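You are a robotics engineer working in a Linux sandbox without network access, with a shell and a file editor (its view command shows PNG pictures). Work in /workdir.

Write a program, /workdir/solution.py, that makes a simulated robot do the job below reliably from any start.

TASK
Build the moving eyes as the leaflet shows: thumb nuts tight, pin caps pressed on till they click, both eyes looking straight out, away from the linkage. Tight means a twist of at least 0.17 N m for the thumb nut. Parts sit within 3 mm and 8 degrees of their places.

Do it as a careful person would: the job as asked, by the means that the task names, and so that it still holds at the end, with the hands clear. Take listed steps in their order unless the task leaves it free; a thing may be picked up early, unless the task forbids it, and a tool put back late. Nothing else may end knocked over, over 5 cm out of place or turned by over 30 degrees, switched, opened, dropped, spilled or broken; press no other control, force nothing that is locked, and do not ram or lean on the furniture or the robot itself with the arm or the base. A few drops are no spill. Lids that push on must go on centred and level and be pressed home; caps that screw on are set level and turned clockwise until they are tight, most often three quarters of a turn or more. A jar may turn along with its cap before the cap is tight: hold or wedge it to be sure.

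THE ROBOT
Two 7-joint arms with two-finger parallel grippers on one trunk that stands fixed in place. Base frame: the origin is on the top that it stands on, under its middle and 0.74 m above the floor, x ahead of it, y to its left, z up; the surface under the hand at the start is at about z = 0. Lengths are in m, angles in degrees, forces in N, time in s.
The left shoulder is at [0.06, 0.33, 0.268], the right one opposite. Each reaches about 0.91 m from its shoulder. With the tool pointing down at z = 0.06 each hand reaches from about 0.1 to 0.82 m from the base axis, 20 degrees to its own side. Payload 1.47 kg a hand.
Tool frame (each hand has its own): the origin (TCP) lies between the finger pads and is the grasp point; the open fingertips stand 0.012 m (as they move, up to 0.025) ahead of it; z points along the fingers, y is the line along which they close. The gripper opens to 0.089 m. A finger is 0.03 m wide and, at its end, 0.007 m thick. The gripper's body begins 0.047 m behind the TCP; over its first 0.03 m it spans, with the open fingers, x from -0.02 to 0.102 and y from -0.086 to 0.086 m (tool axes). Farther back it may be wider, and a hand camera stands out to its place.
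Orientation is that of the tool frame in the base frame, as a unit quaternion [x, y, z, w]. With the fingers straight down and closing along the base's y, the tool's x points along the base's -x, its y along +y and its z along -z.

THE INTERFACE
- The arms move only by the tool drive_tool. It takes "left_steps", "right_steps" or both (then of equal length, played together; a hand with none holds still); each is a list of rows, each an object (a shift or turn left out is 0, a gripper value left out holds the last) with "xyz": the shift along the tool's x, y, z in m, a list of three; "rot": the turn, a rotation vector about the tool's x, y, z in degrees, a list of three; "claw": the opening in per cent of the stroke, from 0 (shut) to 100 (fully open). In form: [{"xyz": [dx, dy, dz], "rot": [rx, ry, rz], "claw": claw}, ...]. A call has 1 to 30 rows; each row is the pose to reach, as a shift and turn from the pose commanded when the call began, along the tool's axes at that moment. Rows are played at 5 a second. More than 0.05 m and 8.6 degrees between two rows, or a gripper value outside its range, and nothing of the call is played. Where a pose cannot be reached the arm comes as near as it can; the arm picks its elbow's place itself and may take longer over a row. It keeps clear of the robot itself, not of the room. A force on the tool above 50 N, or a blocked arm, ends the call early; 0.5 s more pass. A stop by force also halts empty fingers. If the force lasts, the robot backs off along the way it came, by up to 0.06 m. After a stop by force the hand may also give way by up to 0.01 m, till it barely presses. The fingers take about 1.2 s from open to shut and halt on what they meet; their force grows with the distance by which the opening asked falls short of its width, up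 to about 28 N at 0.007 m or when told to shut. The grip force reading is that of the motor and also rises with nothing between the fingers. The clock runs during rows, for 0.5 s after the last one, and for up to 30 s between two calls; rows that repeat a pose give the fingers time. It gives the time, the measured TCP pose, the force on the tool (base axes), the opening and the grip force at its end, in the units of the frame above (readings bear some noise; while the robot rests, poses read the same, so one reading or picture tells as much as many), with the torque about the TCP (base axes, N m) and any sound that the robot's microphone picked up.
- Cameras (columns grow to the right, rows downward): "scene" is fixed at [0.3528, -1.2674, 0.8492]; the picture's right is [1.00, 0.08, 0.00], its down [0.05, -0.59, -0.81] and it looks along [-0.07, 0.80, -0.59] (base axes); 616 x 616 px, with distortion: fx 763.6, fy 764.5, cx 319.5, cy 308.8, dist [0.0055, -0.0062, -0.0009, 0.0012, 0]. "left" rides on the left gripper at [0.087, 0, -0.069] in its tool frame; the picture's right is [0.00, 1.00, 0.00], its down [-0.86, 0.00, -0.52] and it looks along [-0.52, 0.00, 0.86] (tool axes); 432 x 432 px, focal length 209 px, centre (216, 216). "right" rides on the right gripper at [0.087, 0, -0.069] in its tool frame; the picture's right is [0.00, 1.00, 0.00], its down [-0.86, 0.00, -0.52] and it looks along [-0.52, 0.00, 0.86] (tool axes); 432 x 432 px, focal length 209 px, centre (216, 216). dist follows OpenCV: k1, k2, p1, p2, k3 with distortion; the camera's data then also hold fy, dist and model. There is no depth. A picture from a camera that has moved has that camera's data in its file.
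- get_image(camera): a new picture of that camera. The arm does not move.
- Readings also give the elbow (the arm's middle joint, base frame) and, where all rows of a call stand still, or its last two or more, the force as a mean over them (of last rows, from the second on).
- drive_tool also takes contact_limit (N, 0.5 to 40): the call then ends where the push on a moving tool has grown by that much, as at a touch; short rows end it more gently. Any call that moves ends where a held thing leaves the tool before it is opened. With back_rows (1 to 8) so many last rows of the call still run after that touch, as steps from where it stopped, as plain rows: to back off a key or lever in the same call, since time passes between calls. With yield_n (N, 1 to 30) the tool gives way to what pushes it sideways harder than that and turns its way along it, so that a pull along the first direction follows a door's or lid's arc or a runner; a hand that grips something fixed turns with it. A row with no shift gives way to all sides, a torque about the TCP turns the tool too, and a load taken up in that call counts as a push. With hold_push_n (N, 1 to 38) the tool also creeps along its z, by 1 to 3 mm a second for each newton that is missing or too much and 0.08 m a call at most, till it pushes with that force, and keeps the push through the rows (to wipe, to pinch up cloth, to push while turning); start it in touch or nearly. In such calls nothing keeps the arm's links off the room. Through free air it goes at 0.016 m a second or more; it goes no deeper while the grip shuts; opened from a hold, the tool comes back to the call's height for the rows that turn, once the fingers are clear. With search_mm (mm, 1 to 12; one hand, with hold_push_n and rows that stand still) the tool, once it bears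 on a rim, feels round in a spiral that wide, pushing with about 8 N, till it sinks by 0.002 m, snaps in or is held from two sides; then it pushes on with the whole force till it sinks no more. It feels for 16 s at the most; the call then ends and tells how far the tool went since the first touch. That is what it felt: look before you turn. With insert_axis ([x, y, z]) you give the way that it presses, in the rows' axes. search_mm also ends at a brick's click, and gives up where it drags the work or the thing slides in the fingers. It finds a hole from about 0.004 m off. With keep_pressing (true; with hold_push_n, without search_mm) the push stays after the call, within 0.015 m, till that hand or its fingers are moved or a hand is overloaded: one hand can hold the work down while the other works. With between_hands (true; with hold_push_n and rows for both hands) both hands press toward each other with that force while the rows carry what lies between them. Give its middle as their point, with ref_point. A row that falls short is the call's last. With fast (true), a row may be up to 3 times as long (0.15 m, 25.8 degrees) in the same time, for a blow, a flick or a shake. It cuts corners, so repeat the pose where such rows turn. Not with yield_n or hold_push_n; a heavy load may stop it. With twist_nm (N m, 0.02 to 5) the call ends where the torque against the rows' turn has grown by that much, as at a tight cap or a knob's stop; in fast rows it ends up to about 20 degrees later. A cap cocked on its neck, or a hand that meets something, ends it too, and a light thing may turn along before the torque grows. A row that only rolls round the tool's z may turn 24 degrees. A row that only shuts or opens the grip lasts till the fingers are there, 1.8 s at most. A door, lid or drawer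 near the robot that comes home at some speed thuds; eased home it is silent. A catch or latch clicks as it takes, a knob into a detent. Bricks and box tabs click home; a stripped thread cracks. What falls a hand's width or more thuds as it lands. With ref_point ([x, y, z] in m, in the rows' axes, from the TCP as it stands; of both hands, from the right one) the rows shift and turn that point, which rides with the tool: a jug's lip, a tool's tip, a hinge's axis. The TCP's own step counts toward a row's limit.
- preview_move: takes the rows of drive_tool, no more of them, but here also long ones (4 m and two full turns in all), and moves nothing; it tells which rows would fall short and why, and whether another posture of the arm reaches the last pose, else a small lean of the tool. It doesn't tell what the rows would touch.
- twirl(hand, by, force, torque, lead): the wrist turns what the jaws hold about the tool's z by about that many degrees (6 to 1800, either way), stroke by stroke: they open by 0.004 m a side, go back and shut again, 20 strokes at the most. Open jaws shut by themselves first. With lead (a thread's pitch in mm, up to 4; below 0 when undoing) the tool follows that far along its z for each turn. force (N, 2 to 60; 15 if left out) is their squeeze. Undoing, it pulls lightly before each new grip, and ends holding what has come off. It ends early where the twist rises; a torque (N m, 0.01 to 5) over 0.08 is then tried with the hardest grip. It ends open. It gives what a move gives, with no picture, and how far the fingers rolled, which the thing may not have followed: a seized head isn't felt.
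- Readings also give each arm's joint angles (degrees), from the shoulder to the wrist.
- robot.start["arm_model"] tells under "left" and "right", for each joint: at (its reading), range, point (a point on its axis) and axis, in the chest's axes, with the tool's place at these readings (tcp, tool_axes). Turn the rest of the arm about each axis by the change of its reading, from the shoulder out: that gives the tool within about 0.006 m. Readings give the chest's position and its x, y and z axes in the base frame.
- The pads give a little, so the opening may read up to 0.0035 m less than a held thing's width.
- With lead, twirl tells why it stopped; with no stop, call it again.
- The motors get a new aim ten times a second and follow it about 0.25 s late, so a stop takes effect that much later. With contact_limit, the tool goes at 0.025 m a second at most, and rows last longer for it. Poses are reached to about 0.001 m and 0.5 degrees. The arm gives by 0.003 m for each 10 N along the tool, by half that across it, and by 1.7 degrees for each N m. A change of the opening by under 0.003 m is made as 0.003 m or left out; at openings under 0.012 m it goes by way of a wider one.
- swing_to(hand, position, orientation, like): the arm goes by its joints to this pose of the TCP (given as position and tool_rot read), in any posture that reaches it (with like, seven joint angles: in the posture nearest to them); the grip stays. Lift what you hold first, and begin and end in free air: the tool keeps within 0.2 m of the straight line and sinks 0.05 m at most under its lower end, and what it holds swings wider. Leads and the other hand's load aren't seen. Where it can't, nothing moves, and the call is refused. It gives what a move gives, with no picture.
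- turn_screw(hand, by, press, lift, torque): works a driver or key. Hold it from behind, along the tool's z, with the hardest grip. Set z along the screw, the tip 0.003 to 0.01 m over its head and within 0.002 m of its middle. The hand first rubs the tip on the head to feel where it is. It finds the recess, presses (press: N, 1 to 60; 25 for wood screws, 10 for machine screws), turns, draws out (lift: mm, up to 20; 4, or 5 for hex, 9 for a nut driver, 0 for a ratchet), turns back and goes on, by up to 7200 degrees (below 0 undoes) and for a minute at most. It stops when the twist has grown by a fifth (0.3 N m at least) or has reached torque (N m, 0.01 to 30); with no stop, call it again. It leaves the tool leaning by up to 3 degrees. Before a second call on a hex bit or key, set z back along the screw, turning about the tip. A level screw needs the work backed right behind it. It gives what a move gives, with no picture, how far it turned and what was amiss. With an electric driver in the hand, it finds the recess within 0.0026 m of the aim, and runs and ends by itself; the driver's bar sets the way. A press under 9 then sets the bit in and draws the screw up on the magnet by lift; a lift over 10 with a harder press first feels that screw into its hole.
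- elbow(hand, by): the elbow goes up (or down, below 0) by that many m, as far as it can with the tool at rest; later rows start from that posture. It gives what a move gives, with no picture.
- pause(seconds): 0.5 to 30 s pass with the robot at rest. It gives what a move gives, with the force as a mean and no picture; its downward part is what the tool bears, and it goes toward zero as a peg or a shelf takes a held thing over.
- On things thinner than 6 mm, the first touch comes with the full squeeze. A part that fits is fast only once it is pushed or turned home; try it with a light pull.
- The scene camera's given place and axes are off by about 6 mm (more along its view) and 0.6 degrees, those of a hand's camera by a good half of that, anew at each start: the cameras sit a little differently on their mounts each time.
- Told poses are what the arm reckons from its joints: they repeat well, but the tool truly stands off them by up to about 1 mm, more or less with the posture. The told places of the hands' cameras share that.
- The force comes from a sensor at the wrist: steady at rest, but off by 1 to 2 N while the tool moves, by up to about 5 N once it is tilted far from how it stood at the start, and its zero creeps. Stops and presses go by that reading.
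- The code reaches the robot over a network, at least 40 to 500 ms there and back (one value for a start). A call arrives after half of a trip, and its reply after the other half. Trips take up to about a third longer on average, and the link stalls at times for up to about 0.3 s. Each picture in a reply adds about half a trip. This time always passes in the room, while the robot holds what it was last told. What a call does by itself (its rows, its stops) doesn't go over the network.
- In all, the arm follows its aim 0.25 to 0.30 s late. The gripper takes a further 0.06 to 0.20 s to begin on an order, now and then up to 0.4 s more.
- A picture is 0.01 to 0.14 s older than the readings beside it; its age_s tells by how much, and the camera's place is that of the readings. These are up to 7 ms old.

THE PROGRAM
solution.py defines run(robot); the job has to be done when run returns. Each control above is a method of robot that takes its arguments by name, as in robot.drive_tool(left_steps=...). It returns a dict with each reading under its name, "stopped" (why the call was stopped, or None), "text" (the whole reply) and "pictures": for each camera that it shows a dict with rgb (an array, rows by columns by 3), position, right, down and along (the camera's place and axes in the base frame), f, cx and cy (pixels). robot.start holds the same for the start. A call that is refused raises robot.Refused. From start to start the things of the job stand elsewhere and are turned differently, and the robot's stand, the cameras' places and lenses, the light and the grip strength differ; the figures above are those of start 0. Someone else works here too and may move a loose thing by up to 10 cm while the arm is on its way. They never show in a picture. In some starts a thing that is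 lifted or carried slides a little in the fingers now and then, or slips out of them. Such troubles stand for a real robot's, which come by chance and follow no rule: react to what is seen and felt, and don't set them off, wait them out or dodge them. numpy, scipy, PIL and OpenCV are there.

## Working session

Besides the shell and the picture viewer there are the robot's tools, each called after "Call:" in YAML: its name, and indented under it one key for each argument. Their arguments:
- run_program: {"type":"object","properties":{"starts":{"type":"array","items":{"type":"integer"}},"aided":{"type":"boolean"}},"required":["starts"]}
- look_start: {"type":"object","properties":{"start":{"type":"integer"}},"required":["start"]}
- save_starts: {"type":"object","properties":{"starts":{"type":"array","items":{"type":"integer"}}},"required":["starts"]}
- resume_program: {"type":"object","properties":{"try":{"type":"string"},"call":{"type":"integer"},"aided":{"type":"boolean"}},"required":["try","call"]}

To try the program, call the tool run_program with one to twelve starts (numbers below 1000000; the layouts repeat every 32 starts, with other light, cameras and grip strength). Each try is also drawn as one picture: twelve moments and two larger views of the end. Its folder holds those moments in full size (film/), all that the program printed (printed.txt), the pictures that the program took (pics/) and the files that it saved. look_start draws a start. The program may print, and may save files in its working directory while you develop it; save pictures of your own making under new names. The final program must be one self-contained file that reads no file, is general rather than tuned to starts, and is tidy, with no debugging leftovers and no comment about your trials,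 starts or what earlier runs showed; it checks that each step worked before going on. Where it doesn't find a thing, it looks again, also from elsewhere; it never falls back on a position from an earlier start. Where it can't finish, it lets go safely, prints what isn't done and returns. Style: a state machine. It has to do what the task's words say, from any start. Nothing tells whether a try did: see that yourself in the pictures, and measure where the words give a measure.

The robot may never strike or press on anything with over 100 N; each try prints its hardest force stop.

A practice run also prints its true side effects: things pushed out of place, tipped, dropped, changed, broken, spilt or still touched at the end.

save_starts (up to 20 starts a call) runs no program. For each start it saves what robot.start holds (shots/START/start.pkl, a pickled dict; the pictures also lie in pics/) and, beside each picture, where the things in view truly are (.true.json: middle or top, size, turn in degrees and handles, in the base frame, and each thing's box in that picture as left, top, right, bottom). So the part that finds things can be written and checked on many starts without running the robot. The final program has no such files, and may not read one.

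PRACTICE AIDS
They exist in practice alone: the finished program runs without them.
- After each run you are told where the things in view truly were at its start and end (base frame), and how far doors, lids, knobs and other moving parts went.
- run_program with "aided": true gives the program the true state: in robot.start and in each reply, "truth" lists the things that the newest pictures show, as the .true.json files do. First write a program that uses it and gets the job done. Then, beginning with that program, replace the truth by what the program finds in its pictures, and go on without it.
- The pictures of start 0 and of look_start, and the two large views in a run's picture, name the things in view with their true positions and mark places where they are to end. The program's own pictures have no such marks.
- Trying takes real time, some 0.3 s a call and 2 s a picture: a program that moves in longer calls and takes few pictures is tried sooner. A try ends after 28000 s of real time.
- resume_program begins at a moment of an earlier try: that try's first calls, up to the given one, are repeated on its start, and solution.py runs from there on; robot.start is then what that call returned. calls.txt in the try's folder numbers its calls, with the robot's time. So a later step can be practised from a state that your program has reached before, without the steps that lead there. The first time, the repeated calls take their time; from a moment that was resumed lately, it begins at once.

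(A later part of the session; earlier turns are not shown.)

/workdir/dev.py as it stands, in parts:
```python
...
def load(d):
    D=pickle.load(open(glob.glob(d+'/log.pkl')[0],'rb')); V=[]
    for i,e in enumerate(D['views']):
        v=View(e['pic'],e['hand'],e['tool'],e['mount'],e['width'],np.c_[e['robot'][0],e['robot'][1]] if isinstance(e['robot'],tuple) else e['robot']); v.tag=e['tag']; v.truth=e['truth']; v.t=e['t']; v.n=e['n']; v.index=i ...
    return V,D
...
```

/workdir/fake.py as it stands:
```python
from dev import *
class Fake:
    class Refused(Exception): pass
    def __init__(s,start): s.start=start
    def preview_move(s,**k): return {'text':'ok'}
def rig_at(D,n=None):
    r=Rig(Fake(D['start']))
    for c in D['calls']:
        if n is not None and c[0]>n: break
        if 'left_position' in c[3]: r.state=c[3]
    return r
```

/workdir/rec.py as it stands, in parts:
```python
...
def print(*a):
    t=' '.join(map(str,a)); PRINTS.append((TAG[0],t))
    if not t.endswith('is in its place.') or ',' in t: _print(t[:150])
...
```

```bash
cd /workdir; sed -n 305,460p src/m_job.py
```

```text
    def search(self):
        """Looks again for a part that is missing or seems out of reach: where one was seen, all over, and lastly for a fallen one."""
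        self.looks += 1
        kind, centre = self.step.kind, self.bench.plate[:3, 3]
        seen = [part for part in self.bench.loose if part.kind is kind]
        if self.looks == 1:
            seen += [part for part in self.bench.sightings if part.kind is kind and part.merit > 0.55]
        for part in seen:
            if self.looks <= 4 or (part.merit > 0.55 and self.looks % 2):
                self.scout.doubt(part.pose[:3, 3], 0.08)
        if self.looks == 5:
            self.scout.doubt(centre, 0.5)
        if self.looks == LOOKS_PER_SEARCH - 4:
            self.missing = Hunt(self.bench, kind, centre)
        elif self.looks > LOOKS_PER_SEARCH or not self.explore():
            raise GiveUp(f"no {kind.name} was found within reach")
        return State.CHOOSE

    def sight(self, view, part, least):
        """Measures the part to be taken from near by; returns by what distance and angle it differs from the plan."""
        planned, kind = self.move.part.pose, part.kind
        T, support = seek(view, kind, part.pose, self.bench.assembly())
        if part not in self.bench.loose or support < least:
            self.bench.loose = [known for known in self.bench.loose if known is not part]
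            self.scout.doubt(planned[:3, 3], 0.12)
            raise Trouble(f"the {kind.name} is not where it was")
        if kind in (NUT, CAP, EYE) and self.misgivings.get(kind) and on_its_head(view, kind, T, self.bench.assembly()):
            self.misgivings[kind] -= 1
            self.bench.loose.remove(part)
            self.missing = Hunt(self.bench, kind, T[:3, 3])
            raise Trouble(f"the {kind.name} does not stand upright")
        part.pose = flat(*T[:3, 3], yaw_of(planned) + kind.askew(T, planned))
        self.move.part = part
        return apart(part.pose, planned)

    def approach(self):
        """Goes over the part and makes sure that it still lies there."""
        move, part, kind = self.move, self.move.part, self.move.part.kind
        self.reach_for(move)
        view, shown = self.look_round(self.hand)
        seen = next((seen for seen in shown if seen.kind is kind and apart(seen.pose, part.pose)[0] < 0.02), part)
        distance, angle = self.sight(view, seen, 0.5)
        if distance > 0.012 or angle > 12 or self.planner.at_table(move) < min(0.3, 0.5 * move.score):
            self.tries += 0.5
            return State.CHOOSE
        return State.GRASP

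    def grasp(self):
        """Goes down around the part, shuts the fingers and lifts it."""
        move, kind = self.move, self.move.part.kind
        self.rig.line(self.hand, backed(move.pick, (kind.height + 0.012) / -move.pick[2, 2]))
        self.close_in(move.pick)
        if self.sight(self.rig.look(self.hand), move.part, 0.4)[0] > 2.5 * MM:
            self.close_in(move.pick)
        self.bench.loose.remove(move.part)
        self.squeeze()
        in_hand = inverse(self.tool) @ move.part.pose @ flat(move.hold * MM) @ turned(z=move.skew) @ flat(-move.hold * MM)
        if not kind.round:
            in_hand[:3, :3] = inverse(move.grasp)[:3, :3]
        in_hand[1, 3] = 0.0
        self.hold(in_hand)
        self.insertions = self.presses = self.rig.clicks = 0
        self.back_off(APPROACH)
        return State.CARRY if move.spot is None else State.SET_DOWN

    def set_down(self):
        """Leaves the part on a free spot of the table."""
        move, goal = self.move, self.move.spot @ inverse(self.in_hand)
        self.travel(self.hand, raised(goal, 0.04), goal)
        self.lower(raised(goal, -2 * MM), 4, 2 * MM)
        self.let_go(move.spot[:3, 3])
        if isinstance(move, Move):
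            self.missing = None
            self.bench.note(Part(move.part.kind, move.spot, 0.6, 0.3))
        clear = backed(self.tool, 0.025)
        self.rig.follow(self.hand, [clear, *between(clear, raised(clear, 0.05))])
        self.look_round(self.hand)
        self.tries += 1
        return State.CHOOSE

    # ------------------------------------------------------------ fitting it

    def measure(self):
        """Takes a picture and measures the held part, the plate and the parts that bear the place."""
        self.check_held()
        view, kind = self.rig.look(self.hand), self.move.part.kind
        guess, spin = self.tool @ self.in_hand, 0.01 if kind.like is ANY_TURN else 2 if kind.round else 0.6
        fits = [fit([view], kind.shape, guess, spread(1.2, 0.6, 0.5, 0.3, 0.3, spin), frame=self.tool)]
        for x, z in SLIDES:
            slid = self.tool @ flat(x * MM, 0, z * MM) @ self.in_hand
            T, support = fit([view], kind.shape, slid, spread(2, 0.6, 2, 0.3, 3, spin), frame=self.tool)
            if T[2, 3] < guess[2, 3] + 1.5 * MM:
                fits.append((T, support / (1.12 if self.insertions else 1.4)))
        T, support = max(fits, key=lambda result: result[1])
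        if support > 0.3:
            self.hold(inverse(self.tool) @ T)
        if not self.bench.follow_plate([view], self.held()):
            raise Trouble("the plate is not where it was")
        for name in {name for name, _, _ in self.step.points} - {"plate"}:
            self.bench.follow_part(name, [view], self.held())

    def carry(self):
        """Takes the part over the plate, a little aside so that the camera sees its place."""
        goal = self.seated_tool()
        lift = max(self.bench.top() + 0.016 - self.seat()[2, 3], (self.step.kind.entry + 16) * MM)
        beside = [raised(goal, lift) @ flat(y=side * 0.026) for side in (1, -1, 0)]
        comforts = [self.planner.comfort(self.hand, T, self.rig.width(self.hand), [], 1.0e-3) for T in beside]
        self.travel(self.hand, beside[int(np.argmax(np.minimum(comforts, [0.5, 0.5, 0.1])))],
                    *self.planner.work(self.hand, goal, self.step.kind))
        self.measure()
        return State.CARRY if apart(self.seated_tool(), goal)[0] > 0.015 else State.AIM

    def aim(self):
        """Brings the part just over its pins and lines it up with them."""
        hover = raised(self.seated_tool(), (self.step.kind.entry + 4) * MM)
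        over = raised(hover, self.tool[2, 3] - hover[2, 3])
        self.rig.follow(self.hand, between(self.tool, over, 0.02) + between(over, hover, 0.02))
        self.measure()
        self.rig.line(self.hand, raised(self.seated_tool(), (self.step.kind.entry + 2) * MM))
        return State.INSERT

    def probe(self):
        """Tries a long part lightly at places round the aim until it goes in; returns the pose to go down to, or None.

        A part that touches early has slid down in the fingers, along the line of sight, where the camera tells it least.
        """
        entry = self.step.kind.entry * MM
        for x, y, yaw in PROBES:
            goal = flat(*carry(flat(yaw=yaw_of(self.tool)), (x * MM, y * MM, 0))) @ self.seated_tool(yaw)
            over, inside = raised(goal, entry + 2 * MM), raised(goal, entry - 3.5 * MM)
            if not self.lower(inside, 3, 0.45 * MM, via=[raised(self.tool, max(0.0, over[2, 3] - self.tool[2, 3])), over]):
                return goal
            early = self.tool[2, 3] - goal[2, 3] - entry
            if early > 1.8 * MM:
                sight = self.in_hand[:3, 3] - self.rig.mounts[self.hand][:3, 3]
                self.hold(pose(sight * early / -(self.tool[2, :3] @ sight)) @ self.in_hand)
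                break
        return None

    def insert(self):
        """Lowers the part; where it bears on a rim, feels for the hole."""
        kind = self.step.kind
        goal = raised(self.seated_tool(), kind.proud * MM) if kind.round else self.probe()
        if goal is not None:
            self.lower(raised(goal, -3 * MM), 5, 1.5 * MM)
            if kind is NUT or (kind.round and self.tool[2, 3] - goal[2, 3] > 2 * MM):
                self.rig.drive(self.hand, [{}] * 5, hold_push_n=8 if kind is NUT else 12, search_mm=3, insert_axis=(-self.tool[2, :3]).tolist())
            elif self.tool[2, 3] - goal[2, 3] > 2 * MM:
                self.lower(raised(goal, -10 * MM), 10, MM)
            if self.tool[2, 3] - goal[2, 3] < (0.4 if kind is NUT else 2.2) * MM:
                self.nut_gap = NUT.proud
                return State.RUN_DOWN if kind is NUT else State.RELEASE
        self.insertions += 1
        self.rise(self.seated_tool()[2, 3] + (kind.entry + 12) * MM - self.tool[2, 3])
        if self.insertions >= 3:
```

```bash
cd /workdir; cat src/h_motion.py
```

```text
# ---------------------------------------------------------------- free-air motion

PARKED = np.array([95.0, -25, 0, 70, 0, 135, 90])       # folded high, with the shoulder's bulge toward the back
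LAST_JOINT_ROOM = 12
VIA_HEIGHTS = (0.0, 0.1, 0.13, 0.17, 0.24, 0.33)


def gap_to(points, things):
    """The least gap between points and some (shape, pose)s, up to 5 cm."""
    gap = 0.05
    low, high = points.min(0) - gap, points.max(0) + gap
    for shape, place in things:
        corners = carry(place, shape.corners)
        if (corners.max(0) > low).all() and (corners.min(0) < high).all():
            near = points[points[:, 2] < corners[:, 2].max() + gap]
            gap = min(gap, shape.distance(carry(inverse(place), near)).min(initial=1.0))
    return gap


def hand_gap(T, width, things):
    return gap_to(carry(T, hand_points(round(width / MM))), things)


def arm_gaps(spheres, rival, room):
    """How far an arm keeps from itself and a rival set of spheres, and how far its limbs keep from the room."""
    limbs = links(spheres, 2, 6)
    return (min(gap_between(links(spheres, last=2), links(spheres, first=6)), gap_between(spheres, rival)),
            min((shape.distance(carry(inverse(place), limbs[:, :3])) - limbs[:, 3]).min() for shape, place in room))


class Passage:
    """Judges an arm's postures on the way between two; near an end that is tight itself, it may pass as tightly."""
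    MARGINS = np.array([8, 20, 30, 30, 22, 15, 15]) * MM

    def __init__(self, mover, hand, ends):
        self.arm, self.room, self.groups = mover.rig.arms[hand], mover.room, (mover.room, mover.clutter, mover.work)
        self.points = np.vstack([hand_points(round(mover.rig.width(hand) / MM)), mover.loads[hand]])
        self.rival = np.vstack([POLE, mover.rig.spheres(other(hand))])
        self.ends = np.array([self.arm.chain(joints)[0][:3, 3] for joints in ends])
        gaps = np.array([self.gaps(joints) for joints in ends])
        self.least = gaps - 0.3 * abs(gaps) - MM

    def gaps(self, joints):
        """What is left to the joints' limits (a millimetre for each degree), for the arm, and for the hand with its load."""
        points = carry(self.arm.chain(joints)[0], self.points)
        return np.array([min(self.arm.slack(joints), self.arm.roll_left(joints)) * MM,
                         *arm_gaps(self.arm.spheres(joints), self.rival, self.room),
                         points[:, 2].min(), *(gap_to(points, things) for things in self.groups)])

    def admits(self, joints):
        """Whether a posture keeps the margins; from the assembly, a tight end is left and reached upright only."""
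        away = self.ends - self.arm.chain(joints)[0][:3, 3]
        least = self.least + 0.03 * np.linalg.norm(away, axis=1)[:, None]
        least[:, -1] += 0.5 * np.linalg.norm(away[:, :2], axis=1)
        return (self.gaps(joints) >= np.minimum(self.MARGINS, least.min(0))).all()

    def along(self, joints, poses):
        """The postures from this one along some poses, as far as they are admitted."""
        course = [joints]
        for T in poses:
            joints = self.arm.track(joints, T)
            if joints is None or not self.admits(joints):
                break
            course.append(joints)
        return course

    def through(self, stations):
        """Whether the arm can swing from each of these postures to the next."""
        for a, b in zip(stations, stations[1:]):
            count = math.ceil(max(abs(b - a)[:4].sum() / 4, abs(b - a)[4:].sum() / 12))
            order = sorted(range(1, count + 1), key=lambda k: -(k & -k))
            if not all(self.admits(a + (b - a) * k / count) for k in order):
                return False
        return True

    def detour(self, start, target):
        """Postures that lead round what is in the way, found by growing branches from both ends; None if they do not meet."""
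        random, trees = np.random.default_rng(0), ([[start]], [[target]])
        low, high = np.minimum(start, target) - 45, np.maximum(start, target) + 45
        for side in (0, 1) * 250:
            aim = random.uniform(low, high)
            branch = min(trees[side], key=lambda branch: abs(branch[-1] - aim).sum())
            tip = branch[-1] + (aim - branch[-1]) * random.uniform(8, 30) / abs(aim - branch[-1]).max()
            if self.through([branch[-1], tip]):
                trees[side].append([*branch, tip])
                facing = min(trees[1 - side], key=lambda branch: abs(branch[-1] - tip).sum())
                if self.through([tip, facing[-1]]):
                    return self.shortened([*branch, tip, *facing[::-1]][::1 - 2 * side])
        return None

    def shortened(self, way):
        """The way without the postures that can be skipped."""
        skip = next((k for k in range(len(way) - 1, 1, -1) if self.through([way[0], way[k]])), 1)
        return [way[0], *self.shortened(way[skip:])] if len(way) > 2 else way


class Mover:
    """Plans and drives ways that keep a hand, its load and its arm off what stands around. The idle arm is parked."""

    def __init__(self, rig):
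        self.rig = rig
        self.room, self.clutter, self.work = [], [], []
        self.loads = {hand: np.zeros((0, 3)) for hand in HANDS}
        self.rivals = {hand: np.vstack([POLE, rig.arms[other(hand)].spheres(PARKED)]) for hand in HANDS}

    def ease_from(self, hand, joints, poses):
        """How easily an arm goes from a posture through some poses: from 1 down to 0, and 0 where it cannot."""
        arm, least = self.rig.arms[hand], 1.0
        for T in poses:
            joints = None if joints is None or least <= 0 else arm.track(joints, T, steps=15)
            if joints is None:
                return 0.0
            robot, room = arm_gaps(arm.spheres(joints), self.rivals[hand], self.room)
            least = min(least, arm.slack(joints) / 20, (arm.roll_left(joints) - LAST_JOINT_ROOM) / 25,
                        (robot - 3 * MM) / 0.035, (room - 8 * MM) / 0.035)
        return max(least, 0.0)

    def posture(self, hand, *poses):
        """How easily an arm goes through some poses, and in which posture it begins."""
        arm, best = self.rig.arms[hand], (0.0, None)
        for wrist in (0, *TURNED_WRISTS * (arm.polar(poses[-1][:3, 3])[0] < 0.3)):
            worth = 0.25 if wrist else 1.0
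            if best[0] < worth:
                joints = arm.solve(poses[0], wrist)
                best = max(best, (worth * self.ease_from(hand, joints, poses), joints), key=lambda option: option[0])
        return best

    def ease(self, hand, *poses):
        return self.posture(hand, *poses)[0]

    def ways(self, arm, passage, start, target):
        """Yields the postures to swing through, from one over the start to one over the target; low and direct ways first."""
        columns = []
        for joints in (start, target):
            T = arm.chain(joints)[0]
            columns.append(passage.along(joints, [raised(T, lift) for lift in np.arange(0.02, 0.345 - T[2, 3], 0.02)]))
        for height in VIA_HEIGHTS:
            ends = [next((joints for joints in column if arm.chain(joints)[0][2, 3] > height - 0.01), column[-1]) for column in columns]
            turns = np.array([(arm.bearing(arm.chain(joints)[0]), joints[6]) for joints in ends])
            yield ends
            stations = [arm.upright(radius, height) for radius in (0.42, 0.3, 0.52) if height] + [PARKED] * (height == VIA_HEIGHTS[-1])
            for station, stops in itertools.product(stations, ([turns.mean(0)], turns[:1], turns[1:], turns)):
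                yield [ends[0], *(np.r_[bearing, station[1:6], roll] for bearing, roll in stops), ends[1]]

    def swing(self, hand, target):
        """Lifts the hand as far as is needed and swings it to a posture, or over it; tells whether there is a way."""
        arm, tool = self.rig.arms[hand], self.rig.tool(hand)
        start = self.present(hand)
        passage = Passage(self, hand, (start, target))
        way = next(filter(passage.through, self.ways(arm, passage, start, target)), None) or passage.detour(start, target)
        if way is None:
            return False
        if way[0] is not start:
            self.rig.line(hand, raised(tool, arm.chain(way[0])[0][2, 3] - tool[2, 3]), rest=0)
        for joints in way[1:]:
            self.rig.swing(hand, joints)
        return True

    def present(self, hand):
        """The arm's posture, made to agree with the told pose of its tool."""
        joints = self.rig.arms[hand].track(self.rig.joints(hand), self.rig.tool(hand))
        return self.rig.joints(hand) if joints is None else joints

    def parked(self, hand):
        return abs(self.rig.joints(hand) - PARKED).max() < 15

    def park(self, hand):
        if not self.parked(hand):
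            self.swing(hand, PARKED)

    def is_near(self, hand, poses, target, ease):
        """Whether a straight move brings the arm to the first of some poses in a posture that is about as good as the target."""
        distance, angle = apart(self.rig.tool(hand), poses[0])
        if distance > 0.15 or angle > 100:
            return False
        start, line = self.present(hand), between(self.rig.tool(hand), poses[0])
        course = Passage(self, hand, (start, target)).along(start, line)
        return len(course) > len(line) and abs(course[-1] - target)[:6].max() < 25 and self.ease_from(hand, course[-1], poses) > 0.7 * ease

    def travel(self, hand, goal, *onward):
        """Takes the hand through free air to a pose from which it can go onward."""
        ease, target = self.posture(hand, goal, *onward)
        with contextlib.suppress(NoWay):
            if ease:
                self.park(other(hand))
            if ease and (self.is_near(hand, [goal, *onward], target, ease) or self.swing(hand, target)):
                line = between(self.rig.tool(hand), goal)
                if self.rig.in_reach(hand, [*line, *onward]):
                    self.rig.follow(hand, line)
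                    return
        raise NoWay(hand, [goal, *onward][:2][-1])
```

```bash
cd /workdir; cat d27.py; python3 ev.py 048_start224 '^(13|14|15|16):' | tail -40 | cut -c1-220
```

```text
from fake import *
import sys,re
np.set_printoptions(precision=3,suppress=True)
KN={k.name:k for k in KINDS}
def bench_at(D,s):
    rig=rig_at(D); mv=Mover(rig); X=D['extra']
    b=Bench(X['floor'],X['tints'],[np.zeros(3)]+[a.shoulder for a in rig.arms.values()])
    b.relief.clear=np.unpackbits(X['clear'])[:b.relief.clear.size].reshape(b.relief.clear.shape)>0; b.relief.bare=X['bare']; b.gaps=X['gaps']; b.room=b.fixtures(); mv.room=b.room
    b.plate=s['plate']; b.loose=[Part(KN[n],T,m,r) for n,T,m,r in s['loose']]; b.fitted={k:Part([x for x in STEPS if x.name==k][0].kind,T) for k,T in s['fitted'].items()}
    return b,mv,Planner(mv,b)
def desc(m):
    if m is None: return None
    G=m.spot@m.grasp; x=carry(inverse(m.pick),carry(m.part.pose,m.part.kind.middle))
    return f"score {m.score:.2f} {m.hand} w{m.width*1e3:.0f} lean {180-tilt_of(m.pick):.0f}->{180-tilt_of(G):.0f} tilt->{tilt_of(m.spot):.0f} fall {carry(m.spot,m.part.kind.shape.corners)[:,2].min()*1e3:.1f} com {x*1e3}"
if __name__=='__main__':
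    D=pickle.load(open('runs/021_start12/log.pkl','rb')); s=[e for e in D['events'] if e['tag']=='4:choose'][0]['snap']
    b,mv,pl=bench_at(D,s); spot=pl.free_spots(HANDS,b.plate[:3,3])[0]; print(spot)
    for kind,R in ((EYE,turned(y=144)),(EYE,turned(y=170)),(NUT,turned(y=180))) if len(sys.argv)>1 else ((SPACER,turned(y=90)),(CAP,turned(y=90)),(CAP,turned(y=180)),(NUT,turned(y=90)),(NUT,turned(y=180)),(NUT,turned(y=37)),(CRANK,turned(y=90)),(CRANK,turned(y=150)),(EYE,turned(y=144)),(EYE,turned(y=90)),
                   (LEVER,turned(x=90)),(LEVER,turned(x=180)@turned(y=8)),(TIE,turned(x=90)),(TIE,turned(x=117)),(LINK,turned(x=90)),(STRAP,turned(x=90)),(MOTOR,turned(x=90)),(MOTOR,turned(x=140))):
        T=flat(*spot[:2],-carry(R,kind.shape.corners)[:,2].min(),40)@R; t0=time.time()
        print(kind.name,round(tilt_of(T)),desc(plan_rescue(pl,Part(kind,T))),f'{time.time()-t0:.0f}s')
15:set_down n957-957 v187-187 real2 cpu2 dt0 NoWay('the left hand has no way to [ 0.229 -0.118  0.031]')
15:recover n957-958 v187-187 real2 cpu0 dt3 
15:set_down n958-958 v187-187 real2 cpu2 dt0 NoWay('the left hand has no way to [0.322 0.035 0.031]')
15:recover n958-959 v187-187 real2 cpu0 dt3 
15:set_down n959-959 v187-187 real2 cpu2 dt0 NoWay('the left hand has no way to [0.172 0.021 0.031]')
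15:recover n959-960 v187-187 real2 cpu0 dt3 
15:set_down n960-960 v187-187 real1 cpu1 dt0 NoWay('the left hand has no way to [ 0.271 -0.022  0.031]')
15:recover n960-961 v187-187 real2 cpu0 dt3 
15:set_down n961-961 v187-187 real1 cpu1 dt0 NoWay('the left hand has no way to [ 0.222 -0.145  0.031]')
15:recover n961-962 v187-187 real2 cpu0 dt3 
15:set_down n962-962 v187-187 real2 cpu2 dt0 NoWay('the left hand has no way to [ 0.149 -0.098  0.031]')
15:recover n962-963 v187-187 real2 cpu0 dt3 
15:set_down n963-963 v187-187 real1 cpu1 dt0 NoWay('the left hand has no way to [0.305 0.048 0.031]')
15:recover n963-964 v187-187 real2 cpu0 dt3 
15:set_down n964-964 v187-187 real2 cpu2 dt0 NoWay('the left hand has no way to [0.278 0.005 0.031]')
15:recover n964-965 v187-187 real2 cpu0 dt3 
15:set_down n965-965 v187-187 real1 cpu1 dt0 NoWay('the left hand has no way to [0.169 0.042 0.031]')
15:recover n965-966 v187-187 real2 cpu0 dt3 
15:set_down n966-966 v187-187 real1 cpu1 dt0 NoWay('the left hand has no way to [ 0.205 -0.132  0.031]')
15:recover n966-967 v187-187 real2 cpu0 dt2 
15:set_down n967-967 v187-187 real1 cpu1 dt0 NoWay('the left hand has no way to [ 0.125 -0.112  0.031]')
15:recover n967-968 v187-187 real2 cpu0 dt2 
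15:set_down n968-968 v187-187 real2 cpu2 dt0 NoWay('the left hand has no way to [0.252 0.041 0.031]')
15:recover n968-969 v187-187 real2 cpu0 dt3 
15:set_down n969-969 v187-187 real1 cpu1 dt0 NoWay('the left hand has no way to [ 0.282 -0.025  0.031]')
15:recover n969-970 v187-187 real2 cpu0 dt3 
15:set_down n970-970 v187-187 real1 cpu1 dt0 NoWay('the left hand has no way to [0.162 0.015 0.031]')
15:recover n970-971 v187-187 real2 cpu0 dt3 
15:set_down n971-971 v187-187 real2 cpu2 dt0 NoWay('the left hand has no way to [0.332 0.041 0.031]')
15:recover n971-972 v187-187 real2 cpu0 dt3 
15:set_down n972-972 v187-187 real2 cpu2 dt0 NoWay('the left hand has no way to [ 0.218 -0.115  0.031]')
15:recover n972-973 v187-187 real2 cpu0 dt3 
15:set_down n973-973 v187-187 real2 cpu2 dt0 NoWay('the left hand has no way to [ 0.295 -0.008  0.031]')
15:recover n973-974 v187-187 real2 cpu0 dt3 
15:set_down n974-974 v187-187 real2 cpu2 dt0 NoWay('the left hand has no way to [0.238 0.065 0.031]')
15:recover n974-975 v187-187 real2 cpu0 dt3 
15:set_down n975-975 v187-187 real0 cpu0 dt0 NoWay('the left hand has no way to [0.308 0.059 0.031]')
15:recover n975-976 v187-187 real1 cpu0 dt1 
15:set_down n976-976 v187-187 real2 cpu2 dt0 NoWay('the left hand has no way to [0.175 0.032 0.031]')
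15:retire n976-983 v187-187 real9 cpu1 dt14 
```

```bash
cd /workdir; cat src/la_rescue.py; cat rec.py
```

```text
# ---------------------------------------------------------------- standing a fallen part up

DRAG = 0.028


@dataclasses.dataclass(eq=False)
class Rescue:
    """How a part that lies anyhow is taken, and in which pose it is let go."""
    score: float
    part: Part
    pick: np.ndarray
    width: float
    rest: np.ndarray        # its pose over the spot as it is let go
    hand: str = None
    spot: np.ndarray = None

    @property
    def grasp(self):
        return inverse(self.part.pose) @ self.pick

    @property
    def opening(self):
        return self.width + RELEASE_OPENING


@dataclasses.dataclass(eq=False)
class Drag:
    """Between which poses the shut fingers draw a part along."""
    score: float
    part: Part
    hand: str
    first: np.ndarray
    last: np.ndarray


def pinches(part):
    """Yields the nearly level lines along which a part can be pinched, with its width there and the points that bear."""
    kind, up = part.kind, part.pose[2, :3]
    body = np.vstack([solid.corners for solid in kind.shape.solids[:2 if kind is MOTOR else 1]])
    low, high = body.min(0), body.max(0)
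    ticks = [np.linspace(a + MM, b - MM, round((b - a) / (2 * MM))) for a, b in zip(low, high)]
    options = [(axis, high[k] - low[k], itertools.product(*ticks[:k], [(low[k] + high[k]) / 2], *ticks[k + 1:]))
               for k, axis in enumerate(np.eye(3))]
    if kind.round:
        waist = [kind.shape.solids[0].centre] if kind is EYE else [UP * z for z in ticks[2]]
        angles = math.atan2(up[0], -up[1]) + np.radians(np.arange(0, 180, 20))
        options = [(np.array([math.cos(a), math.sin(a), 0]), kind.width * MM, waist) for a in angles] + options[2:] * (kind in (SPACER, CAP))
    for axis, width, points in options:
        if abs(axis @ up) < (0.3 if kind.round else 0.6) and width < STROKE - RELEASE_OPENING:
            yield part.pose[:3, :3] @ axis, width, carry(part.pose, list(points))


def clutches(line, width, points, hand, floor, bite):
    """Yields tool poses that shut along a line on these points and keep the hand over a level, each with its share of the wanted bite."""
    reach, anchors = finger_reach(width), []
    for point in sorted(points, key=lambda point: np.linalg.norm(point - points.mean(0))):
        if all(np.linalg.norm(point - anchor) > 0.3 * np.ptp(points, axis=0).max() for anchor in anchors):
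            anchors.append(point)
    down = unit(line * line[2] - UP)
    for y, lean, anchor, aside, depth in itertools.product((line, -line), (-42, *range(-30, 71, 10)), anchors, (-12, -7, 0, 7, 12), (2, 5, 9)):
        T = pose(anchor, np.c_[np.cross(y, down), y, down]) @ turned(y=lean) @ flat(aside * MM, 0, depth * MM - reach)
        T = raised(T, max(0.0, floor + 1.5 * MM - carry(T, hand)[:, 2].min()))
        x, _, z = carry(inverse(T), points).T
        inside = np.sort(np.minimum(0.015 - abs(x), reach - z))[-3:]
        yield T, np.clip(inside.mean() / bite, 0, 1) ** 0.5 * (1 - abs(x.mean()) / 0.2)


def landings(part, line):
    """Turns that bring a part toward upright before it is let go, and for each what it is worth once the part has settled."""
    corners = carry(pose(axes=part.pose[:3, :3]), part.kind.shape.corners - part.kind.middle)
    aside = unit(np.cross(line, UP))
    axes = [unit(np.cross(part.pose[:3, 2], UP) + 1e-6 * line)] if tilt_of(part.pose) < 160 else [line, -line, aside, -aside]
    turns, worths = [], []
    for axis in axes:
        angles = tilt_of(part.pose) % 3 + np.arange(-30, 151, 3)
        R = Rotation.from_rotvec(np.outer(angles, axis), degrees=True).as_matrix()
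        heights = np.pad(-(R[:, 2] @ corners.T).min(1), 1, constant_values=1.0)
        rests = np.arange(len(angles))
        for _ in angles:
            rests += np.argmin([heights[rests + 1], heights[rests], heights[rests + 2]], axis=0).choose([0, -1, 1])
        tilts = np.degrees(np.arccos(np.clip(R[rests, 2] @ part.pose[:3, 2], -1, 1)))
        gained = tilt_of(part.pose) - tilts
        worth = np.where(tilts < 10, 1.0, np.where(gained > 40, 0.3 if part.kind is EYE else 0.5, 0.02 * (gained > -10)))
        turns.append(R)
        worth = np.mean([ndimage.minimum_filter1d(worth, size) for size in (3, 5, 7, 9)], axis=0)
        worths.append(worth * np.clip(1 - abs(angles - angles[rests]) / 80, 0, 1))
    turns = np.vstack(turns)
    return turns, np.concatenate(worths), (turns[:, 2] @ corners.T).min(1)


def rescues(part):
    """The ways to take a part and let it go low over the table, judged by the hand's own shape alone; the best first."""
    middle, options = carry(part.pose, part.kind.middle), []
    floor, bite = max(0.0, carry(part.pose, part.kind.shape.corners)[:, 2].min()), (9 if part.kind is EYE else 4) * MM
    for line, width, points in pinches(part):
        hand = hand_points(round((width + RELEASE_OPENING) / MM))
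        hand = hand[ConvexHull(hand).vertices]
        turns, worths, feet = landings(part, line)
        for T, firmness in clutches(line, width, points, hand, floor, bite):
            if firmness > 0.6:
                falls = np.maximum(feet - (turns[:, 2] @ (carry(T, hand) - middle).T).min(1) + 1.5 * MM, 0)
                leans = np.degrees(np.arccos(np.clip(-turns[:, 2] @ T[:3, 2], -1, 1)))
                scores = worths * np.exp(-falls / 0.014) * (falls < 0.025) * (leans < 75) * (1 - leans / 200)
                k = scores.argmax()
                rest = pose(UP * (falls[k] - feet[k]), turns[k] @ part.pose[:3, :3]) @ pose(-part.kind.middle)
                options.append(Rescue(scores[k] * firmness * (1 - (180 - tilt_of(T)) / 200), part, T, width, rest))
    return sorted((option for option in options if option.score > 0.01), key=lambda option: -option.score)


def overhung(part, things):
    """Whether lifting a part would take it into something."""
    body = carry(part.pose, part.kind.outline)
    least = np.minimum(room_at(body, things), 0) - 1.5 * MM
    return any((room_at(body + height * UP, things) < least).any() for height in np.arange(5, 41, 5) * MM)


def plan_rescue(planner, part):
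    """The best rescue that an arm can make among the things that stand around, or None."""
    bench, best = planner.bench, None
    things = bench.around(but=part) + bench.assembly()
    spots = {hand: planner.free_spots([hand], part.pose[:3, 3])[:4] for hand in HANDS}
    for option in rescues(part)[:2500]:
        if best and option.score < 1.2 * best.score:
            break
        room = (finger_gap(option.pick, option.opening, things + [(part.kind.shape, part.pose)]) - 0.5 * MM) / (2 * MM)
        if option.score * min(room, 1.0) <= (1.1 * best.score if best else 0.0) or finger_gap(option.pick, option.width - 2 * MM, things) < 0:
            continue
        for hand in HANDS:
            comfort = planner.comfort(hand, option.pick, option.opening, [], MM, backed(option.pick, APPROACH))
            move = dataclasses.replace(option, hand=hand, score=min(room, comfort))
            for spot, yaw in itertools.product(spots[hand], range(0, 360, 45)):
                if option.score * math.sqrt(move.score) <= (1.1 * best.score if best else 0.0):
                    break
                found = planner.set_down(move, spot, yaw)
                found.score = option.score * math.sqrt(max(found.score, 0.0))
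                if found.score > (best.score if best else 0.0):
                    best = found
    return best


def plan_drag(planner, part):
    """How the fingertips draw a hemmed-in part by its top toward the open, or None. A ball rolls along under them."""
    things, middle = planner.bench.around(but=part) + planner.bench.assembly(), carry(part.pose, part.kind.middle)
    body, lead = carry(part.pose, part.kind.outline), DRAG / 2 * (part.kind is EYE)
    ways = level(circle(0, 0, 1000, 18), 0)

    def sunk(shift):
        return (room_at(body + shift + 3 * MM * UP, things) < 0).mean()

    costs = np.array([30 * max(sunk(way * DRAG * k / 3) for k in (1, 2, 3)) + 10 * np.mean([sunk(way * DRAG + 0.015 * side) for side in ways])
                      for way in ways])
    options = []
    for way, cost in zip(ways, costs - costs.min()):
        for hand, turn, lean in itertools.product(HANDS, *(((0, 180), (0,)) if lead else (range(0, 360, 90), (0, 15, -15)))):
            first = fingertips_on([*(middle - way * lead)[:2], body[:, 2].max()], math.degrees(math.atan2(way[1], way[0])) + turn, lean)
            options.append(Drag(math.exp(-cost) * (1 - abs(lean) / 20), part, hand, first, pose(way * (DRAG + 2 * lead)) @ first))
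    best = None
    for drag in sorted(options, key=lambda drag: -drag.score):
        if drag.score > (best.score if best else 0.01):
            drag.score *= min(planner.comfort(drag.hand, T, 0.0, things, 3 * MM) for T in (drag.first, drag.last))
            best = drag if drag.score > (best.score if best else 0.01) else best
    return best

# ---- development recorder
import pickle as _pickle, time as _time, traceback as _tb
LOG=[]; TAG=['']; EXTRA={}; EVENTS=[]; JOB=[None]
np.set_printoptions(precision=4,suppress=True,linewidth=200)
_view_of=Rig.view_of
def _rec_view(self,hand,picture):
    v=_view_of(self,hand,picture); j=JOB[0]
    LOG.append(dict(tag=TAG[0],hand=hand,pic=dict(picture),tool=v.tool,mount=v.mount,width=v.width,robot=v.robot,t=self.state['t'],truth=getattr(self.robot,'truth',None),n=getattr(self.robot,'n',0),before=_snap(j)))
    v.index=len(LOG)-1
    return v
Rig.view_of=_rec_view
def _snap(j):
    if j is None or j.bench is None: return None
    b=j.bench; m=j.move
    return dict(plate=b.plate,fitted={k:p.pose.copy() for k,p in b.fitted.items()},loose=[(p.kind.name,p.pose.copy(),p.merit,p.range) for p in b.loose],in_hand=j.in_hand,missing=j.missing and (j.missing.kind.name,j.missing.origin,list(j.missing.examined),j.missing.found and (j.missing.found.pose,j.missing.found.merit)),step=j.step and j.step.name,
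        move=m and dict(kind=m.part.kind.name,pose=m.part.pose.copy(),hand=m.hand,**{a:getattr(m,a,None) for a in ('hold','turn','lean','seat_turn','pick','spot')},score=m.score),
        room=[(s.corners[:,0].min(),s.corners[:,0].max()) for s,_ in b.room[:-2]],mounts=dict(j.rig.mounts),tools={h:j.rig.tool(h) for h in HANDS})
class Proxy:
    def __init__(s,r):
        s._r=r; s.start=r.start; s.Refused=r.Refused; s.truth=r.start.get('truth'); s.n=0; s.calls=[]
    def __getattr__(s,name):
        f=getattr(s._r,name)
        def g(**k):
            o=f(**k); s.n+=1
            if o.get('truth'): s.truth=o['truth']
            s.calls.append((s.n,name,k,{a:b for a,b in o.items() if a!='pictures'},TAG[0]))
            return o
        return g
def _wrap(name):
    f=getattr(Job,name)
    def g(self):
        TAG[0]=f"{STEPS.index(self.step) if self.step else 17}:{name}"; t0=_time.time(); c0=_time.process_time(); n0=self.rig.robot.n; out=None
        try:
            out=f(self); return out
        except Exception as e:
            out=repr(e); raise
        finally: EVENTS.append(dict(tag=TAG[0],out=str(out),n0=n0,n=self.rig.robot.n,real=_time.time()-t0,cpu=_time.process_time()-c0,t=self.rig.state['t'],views=len(LOG),snap=_snap(self)))
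    setattr(Job,name,g)
for _s in State:
    if _s.name!='END': _wrap(_s.name.lower())
_print=print; PRINTS=[]
def print(*a):
    t=' '.join(map(str,a)); PRINTS.append((TAG[0],t))
    if not t.endswith('is in its place.') or ',' in t: _print(t[:150])
def run(robot):
    p=Proxy(robot); t0=_time.time()
    try:
        JOB[0]=Job(p); JOB[0].run()
    finally:
        j=JOB[0]
        if j and j.bench: EXTRA.update(floor=j.bench.floor,tints=j.bench.tints,clear=np.packbits(j.bench.relief.clear),bare=j.bench.relief.bare,gaps=j.bench.gaps)
        _pickle.dump(dict(views=LOG,calls=p.calls,events=EVENTS,prints=PRINTS,start={k:v for k,v in p.start.items() if k!='pictures'},extra=EXTRA),open('log.pkl','wb'))
        _print(f'real {_time.time()-t0:.0f}s robot {j.rig.state["t"]:.0f}s calls {p.n} pics {len(LOG)}')
```

```bash
cd /workdir; cat fake.py; cat > d85.py <<'E'
from d27 import *
D=pickle.load(open('runs/048_start224/log.pkl','rb'))
ev=[e for e in D['events'] if e['tag']=='15:set_down'][0]; s=ev['snap']
print(ev['n0'],ev['n'])
for c in D['calls']:
    if 935<=c[0]<=955: print(c[0],c[1],c[4],np.round(c[3].get('left_position',[0]),3),c[3].get('left_joint angles'))
E
python3 d85.py
```

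```text
from dev import *
class Fake:
    class Refused(Exception): pass
    def __init__(s,start): s.start=start
    def preview_move(s,**k): return {'text':'ok'}
def rig_at(D,n=None):
    r=Rig(Fake(D['start']))
    for c in D['calls']:
        if n is not None and c[0]>n: break
        if 'left_position' in c[3]: r.state=c[3]
    return r
955 955
935 drive_tool 15:hunt [ 0.028 -0.061  0.199] [94.0, -13.1, 0.5, 135.8, 0.4, 57.0, 34.2]
936 get_image 15:hunt [0] None
937 drive_tool 15:hunt [ 0.028 -0.06   0.239] [93.4, -15.5, 1.1, 131.3, 0.6, 63.9, 34.2]
938 swing_to 15:hunt [ 0.089 -0.089  0.24 ] [86.3, -9.8, -0.4, 125.5, 0.1, 64.3, -124.0]
939 swing_to 15:hunt [ 0.083 -0.005  0.23 ] [85.6, -26.4, 0.3, 141.8, 0.3, 64.5, -124.2]
940 preview_move 15:hunt [0] None
941 drive_tool 15:hunt [ 0.084 -0.006  0.17 ] [85.3, -21.8, 0.6, 148.6, 0.5, 53.2, -124.3]
942 get_image 15:hunt [0] None
943 drive_tool 15:rescue [ 0.084 -0.006  0.17 ] [85.2, -21.7, 0.9, 148.5, 0.1, 53.3, -123.9]
944 swing_to 15:rescue [0.301 0.087 0.164] [79.7, 4.2, -11.8, 129.4, -33.5, 83.1, -107.1]
945 swing_to 15:rescue [0.082 0.195 0.072] [123.3, -24.4, -23.1, 168.4, -23.4, 69.2, -72.7]
946 swing_to 15:rescue [0.062 0.169 0.084] [107.0, -26.1, 14.6, 169.7, -18.8, 65.1, -77.2]
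947 swing_to 15:rescue [-0.02   0.112  0.071] [127.6, -18.7, 2.0, 165.9, -31.3, 51.2, -49.3]
948 swing_to 15:rescue [-0.072  0.093  0.095] [135.0, -21.7, 3.7, 164.8, -39.1, 48.7, -52.6]
949 preview_move 15:rescue [0] None
950 drive_tool 15:rescue [-0.072  0.092  0.095] [134.8, -21.5, 3.7, 164.7, -39.2, 48.6, -52.7]
951 drive_tool 15:rescue [-0.058  0.081  0.065] [129.7, -15.0, 2.8, 165.6, -47.7, 41.3, -48.0]
952 drive_tool 15:rescue [-0.044  0.068  0.03 ] [124.0, -5.4, 1.5, 164.4, -61.2, 34.5, -39.3]
953 drive_tool 15:rescue [-0.044  0.067  0.031] [124.1, -5.7, 1.6, 164.4, -60.9, 34.7, -39.5]
954 drive_tool 15:rescue [-0.045  0.069  0.041] [124.6, -8.7, 1.9, 165.1, -57.5, 35.9, -42.7]
955 drive_tool 15:recover [-0.044  0.069  0.041] [124.6, -8.7, 1.9, 165.1, -57.5, 35.9, -42.7]
```

```bash
cd /workdir; cat > d85.py <<'E'
from d27 import *
D=pickle.load(open('runs/048_start224/log.pkl','rb'))
for e in D['events']:
    if 942<=e['n']<=957: print(e['tag'],e['n0'],e['n'],e['out'][:150])
for c in D['calls']:
    if 953<=c[0]<=959: print(c[0],c[1],c[4],np.round(c[3].get('left_position',[0]),3),c[3].get('left_joint angles'),c[3].get('stopped'),c[3]['text'][:300].replace('\n',' | '))
E
python3 d85.py; python3 ev.py 049_start224 '.' | head -20 | cut -c1-200
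```

```text
15:hunt 922 942 State.RESCUE
15:rescue 942 954 NoWay('the left hand has no way to [-0.048  0.071  0.07 ]')
15:recover 954 955 State.SET_DOWN
15:set_down 955 955 NoWay('the left hand has no way to [0.242 0.035 0.031]')
15:recover 955 956 State.SET_DOWN
15:set_down 956 956 NoWay('the left hand has no way to [ 0.152 -0.119  0.031]')
15:recover 956 957 State.SET_DOWN
15:set_down 957 957 NoWay('the left hand has no way to [ 0.229 -0.118  0.031]')
953 drive_tool 15:rescue [-0.044  0.067  0.031] [124.1, -5.7, 1.6, 164.4, -60.9, 34.7, -39.5] None t: 1789.6 | left_position: [-0.0437, 0.0673, 0.0309] | left_tool_rot: [0.333, 0.907, -0.09, 0.244] | left_ft_force: [0.1, 1.0, 3.7] | left_mean force: [-0.2, 0.71, 2.7] | left_torque: [0.01, -0.09, 0.0] | left_grip_width: 0.0397 | left_gripper_force: 19.1 | left_joint angles: [124.1, -5.7, 1.6, 164.4, -60.9, 34.7, 
954 drive_tool 15:rescue [-0.045  0.069  0.041] [124.6, -8.7, 1.9, 165.1, -57.5, 35.9, -42.7] None t: 1792.0 | left_position: [-0.0446, 0.0689, 0.041] | left_tool_rot: [0.333, 0.907, -0.089, 0.243] | left_ft_force: [-0.8, 0.5, -0.2] | left_torque: [0.01, -0.07, -0.01] | left_grip_width: 0.0397 | left_gripper_force: 19.2 | left_joint angles: [124.6, -8.7, 1.9, 165.1, -57.5, 35.9, -42.7] | left_elbow: [0.054, 0.32
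955 drive_tool 15:recover [-0.044  0.069  0.041] [124.6, -8.7, 1.9, 165.1, -57.5, 35.9, -42.7] None t: 1792.9 | left_position: [-0.0445, 0.0689, 0.041] | left_tool_rot: [0.333, 0.907, -0.089, 0.243] | left_ft_force: [-0.8, 0.3, -0.1] | left_torque: [0.04, -0.06, 0.01] | left_grip_width: 0.0397 | left_gripper_force: 19.2 | left_joint angles: [124.6, -8.7, 1.9, 165.1, -57.5, 35.9, -42.7] | left_elbow: [0.054, 0.325
956 drive_tool 15:recover [-0.044  0.069  0.041] [124.6, -8.7, 1.9, 165.1, -57.5, 35.9, -42.7] None t: 1795.7 | left_position: [-0.0445, 0.0689, 0.041] | left_tool_rot: [0.333, 0.907, -0.089, 0.243] | left_ft_force: [-0.6, 0.4, -0.1] | left_torque: [0.02, -0.06, -0.01] | left_grip_width: 0.0397 | left_gripper_force: 19.0 | left_joint angles: [124.6, -8.7, 1.9, 165.1, -57.5, 35.9, -42.7] | left_elbow: [0.054, 0.32
957 drive_tool 15:recover [-0.044  0.069  0.041] [124.6, -8.7, 1.9, 165.1, -57.5, 35.9, -42.7] None t: 1798.4 | left_position: [-0.0445, 0.0689, 0.041] | left_tool_rot: [0.333, 0.907, -0.089, 0.243] | left_ft_force: [-0.7, 0.4, -0.3] | left_torque: [0.02, -0.07, 0.0] | left_grip_width: 0.0397 | left_gripper_force: 18.9 | left_joint angles: [124.6, -8.7, 1.9, 165.1, -57.5, 35.9, -42.7] | left_elbow: [0.054, 0.325,
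958 drive_tool 15:recover [-0.044  0.069  0.041] [124.6, -8.7, 1.9, 165.1, -57.5, 35.9, -42.7] None t: 1801.3 | left_position: [-0.0445, 0.0689, 0.041] | left_tool_rot: [0.333, 0.907, -0.089, 0.243] | left_ft_force: [-0.7, 0.3, -0.4] | left_torque: [0.02, -0.07, 0.0] | left_grip_width: 0.0397 | left_gripper_force: 19.3 | left_joint angles: [124.6, -8.7, 1.9, 165.1, -57.5, 35.9, -42.7] | left_elbow: [0.054, 0.325,
959 drive_tool 15:recover [-0.044  0.069  0.041] [124.6, -8.7, 1.9, 165.1, -57.5, 35.9, -42.7] None t: 1804.1 | left_position: [-0.0445, 0.0689, 0.041] | left_tool_rot: [0.333, 0.907, -0.089, 0.243] | left_ft_force: [-0.7, 0.4, -0.3] | left_torque: [0.02, -0.06, 0.0] | left_grip_width: 0.0397 | left_gripper_force: 18.9 | left_joint angles: [124.6, -8.7, 1.9, 165.1, -57.5, 35.9, -42.7] | left_elbow: [0.054, 0.325,
15:rescue n0-12 v0-0 real17 cpu3 dt1787 
15:set_down n12-12 v0-0 real1 cpu1 dt0 NoWay('the left hand has no way to [0.23  0.037 0.03 ]')
15:recover n12-13 v0-0 real2 cpu0 dt3 
15:set_down n13-13 v0-0 real1 cpu1 dt0 NoWay('the left hand has no way to [ 0.222 -0.146  0.03 ]')
15:recover n13-14 v0-0 real2 cpu0 dt3 
15:set_down n14-14 v0-0 real2 cpu2 dt0 NoWay('the left hand has no way to [0.322 0.034 0.03 ]')
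15:recover n14-15 v0-0 real2 cpu0 dt3 
15:set_down n15-15 v0-0 real1 cpu1 dt0 NoWay('the left hand has no way to [ 0.15  -0.097  0.03 ]')
15:recover n15-16 v0-0 real2 cpu0 dt3 
15:set_down n16-16 v0-0 real1 cpu1 dt0 NoWay('the left hand has no way to [0.173 0.02  0.03 ]')
15:recover n16-17 v0-0 real2 cpu0 dt3 
15:set_down n17-17 v0-0 real1 cpu1 dt0 NoWay('the left hand has no way to [ 0.282 -0.026  0.03 ]')
15:recover n17-18 v0-0 real2 cpu0 dt3 
15:set_down n18-18 v0-0 real1 cpu1 dt0 NoWay('the left hand has no way to [ 0.218 -0.114  0.03 ]')
15:recover n18-19 v0-0 real2 cpu0 dt3 
15:set_down n19-19 v0-0 real2 cpu2 dt0 NoWay('the left hand has no way to [0.278 0.006 0.03 ]')
15:recover n19-20 v0-0 real2 cpu0 dt3 
15:set_down n20-20 v0-0 real1 cpu1 dt0 NoWay('the left hand has no way to [ 0.153 -0.12   0.03 ]')
15:recover n20-21 v0-0 real2 cpu0 dt3 
15:set_down n21-21 v0-0 real1 cpu1 dt0 NoWay('the left hand has no way to [0.304 0.048 0.03 ]')
```

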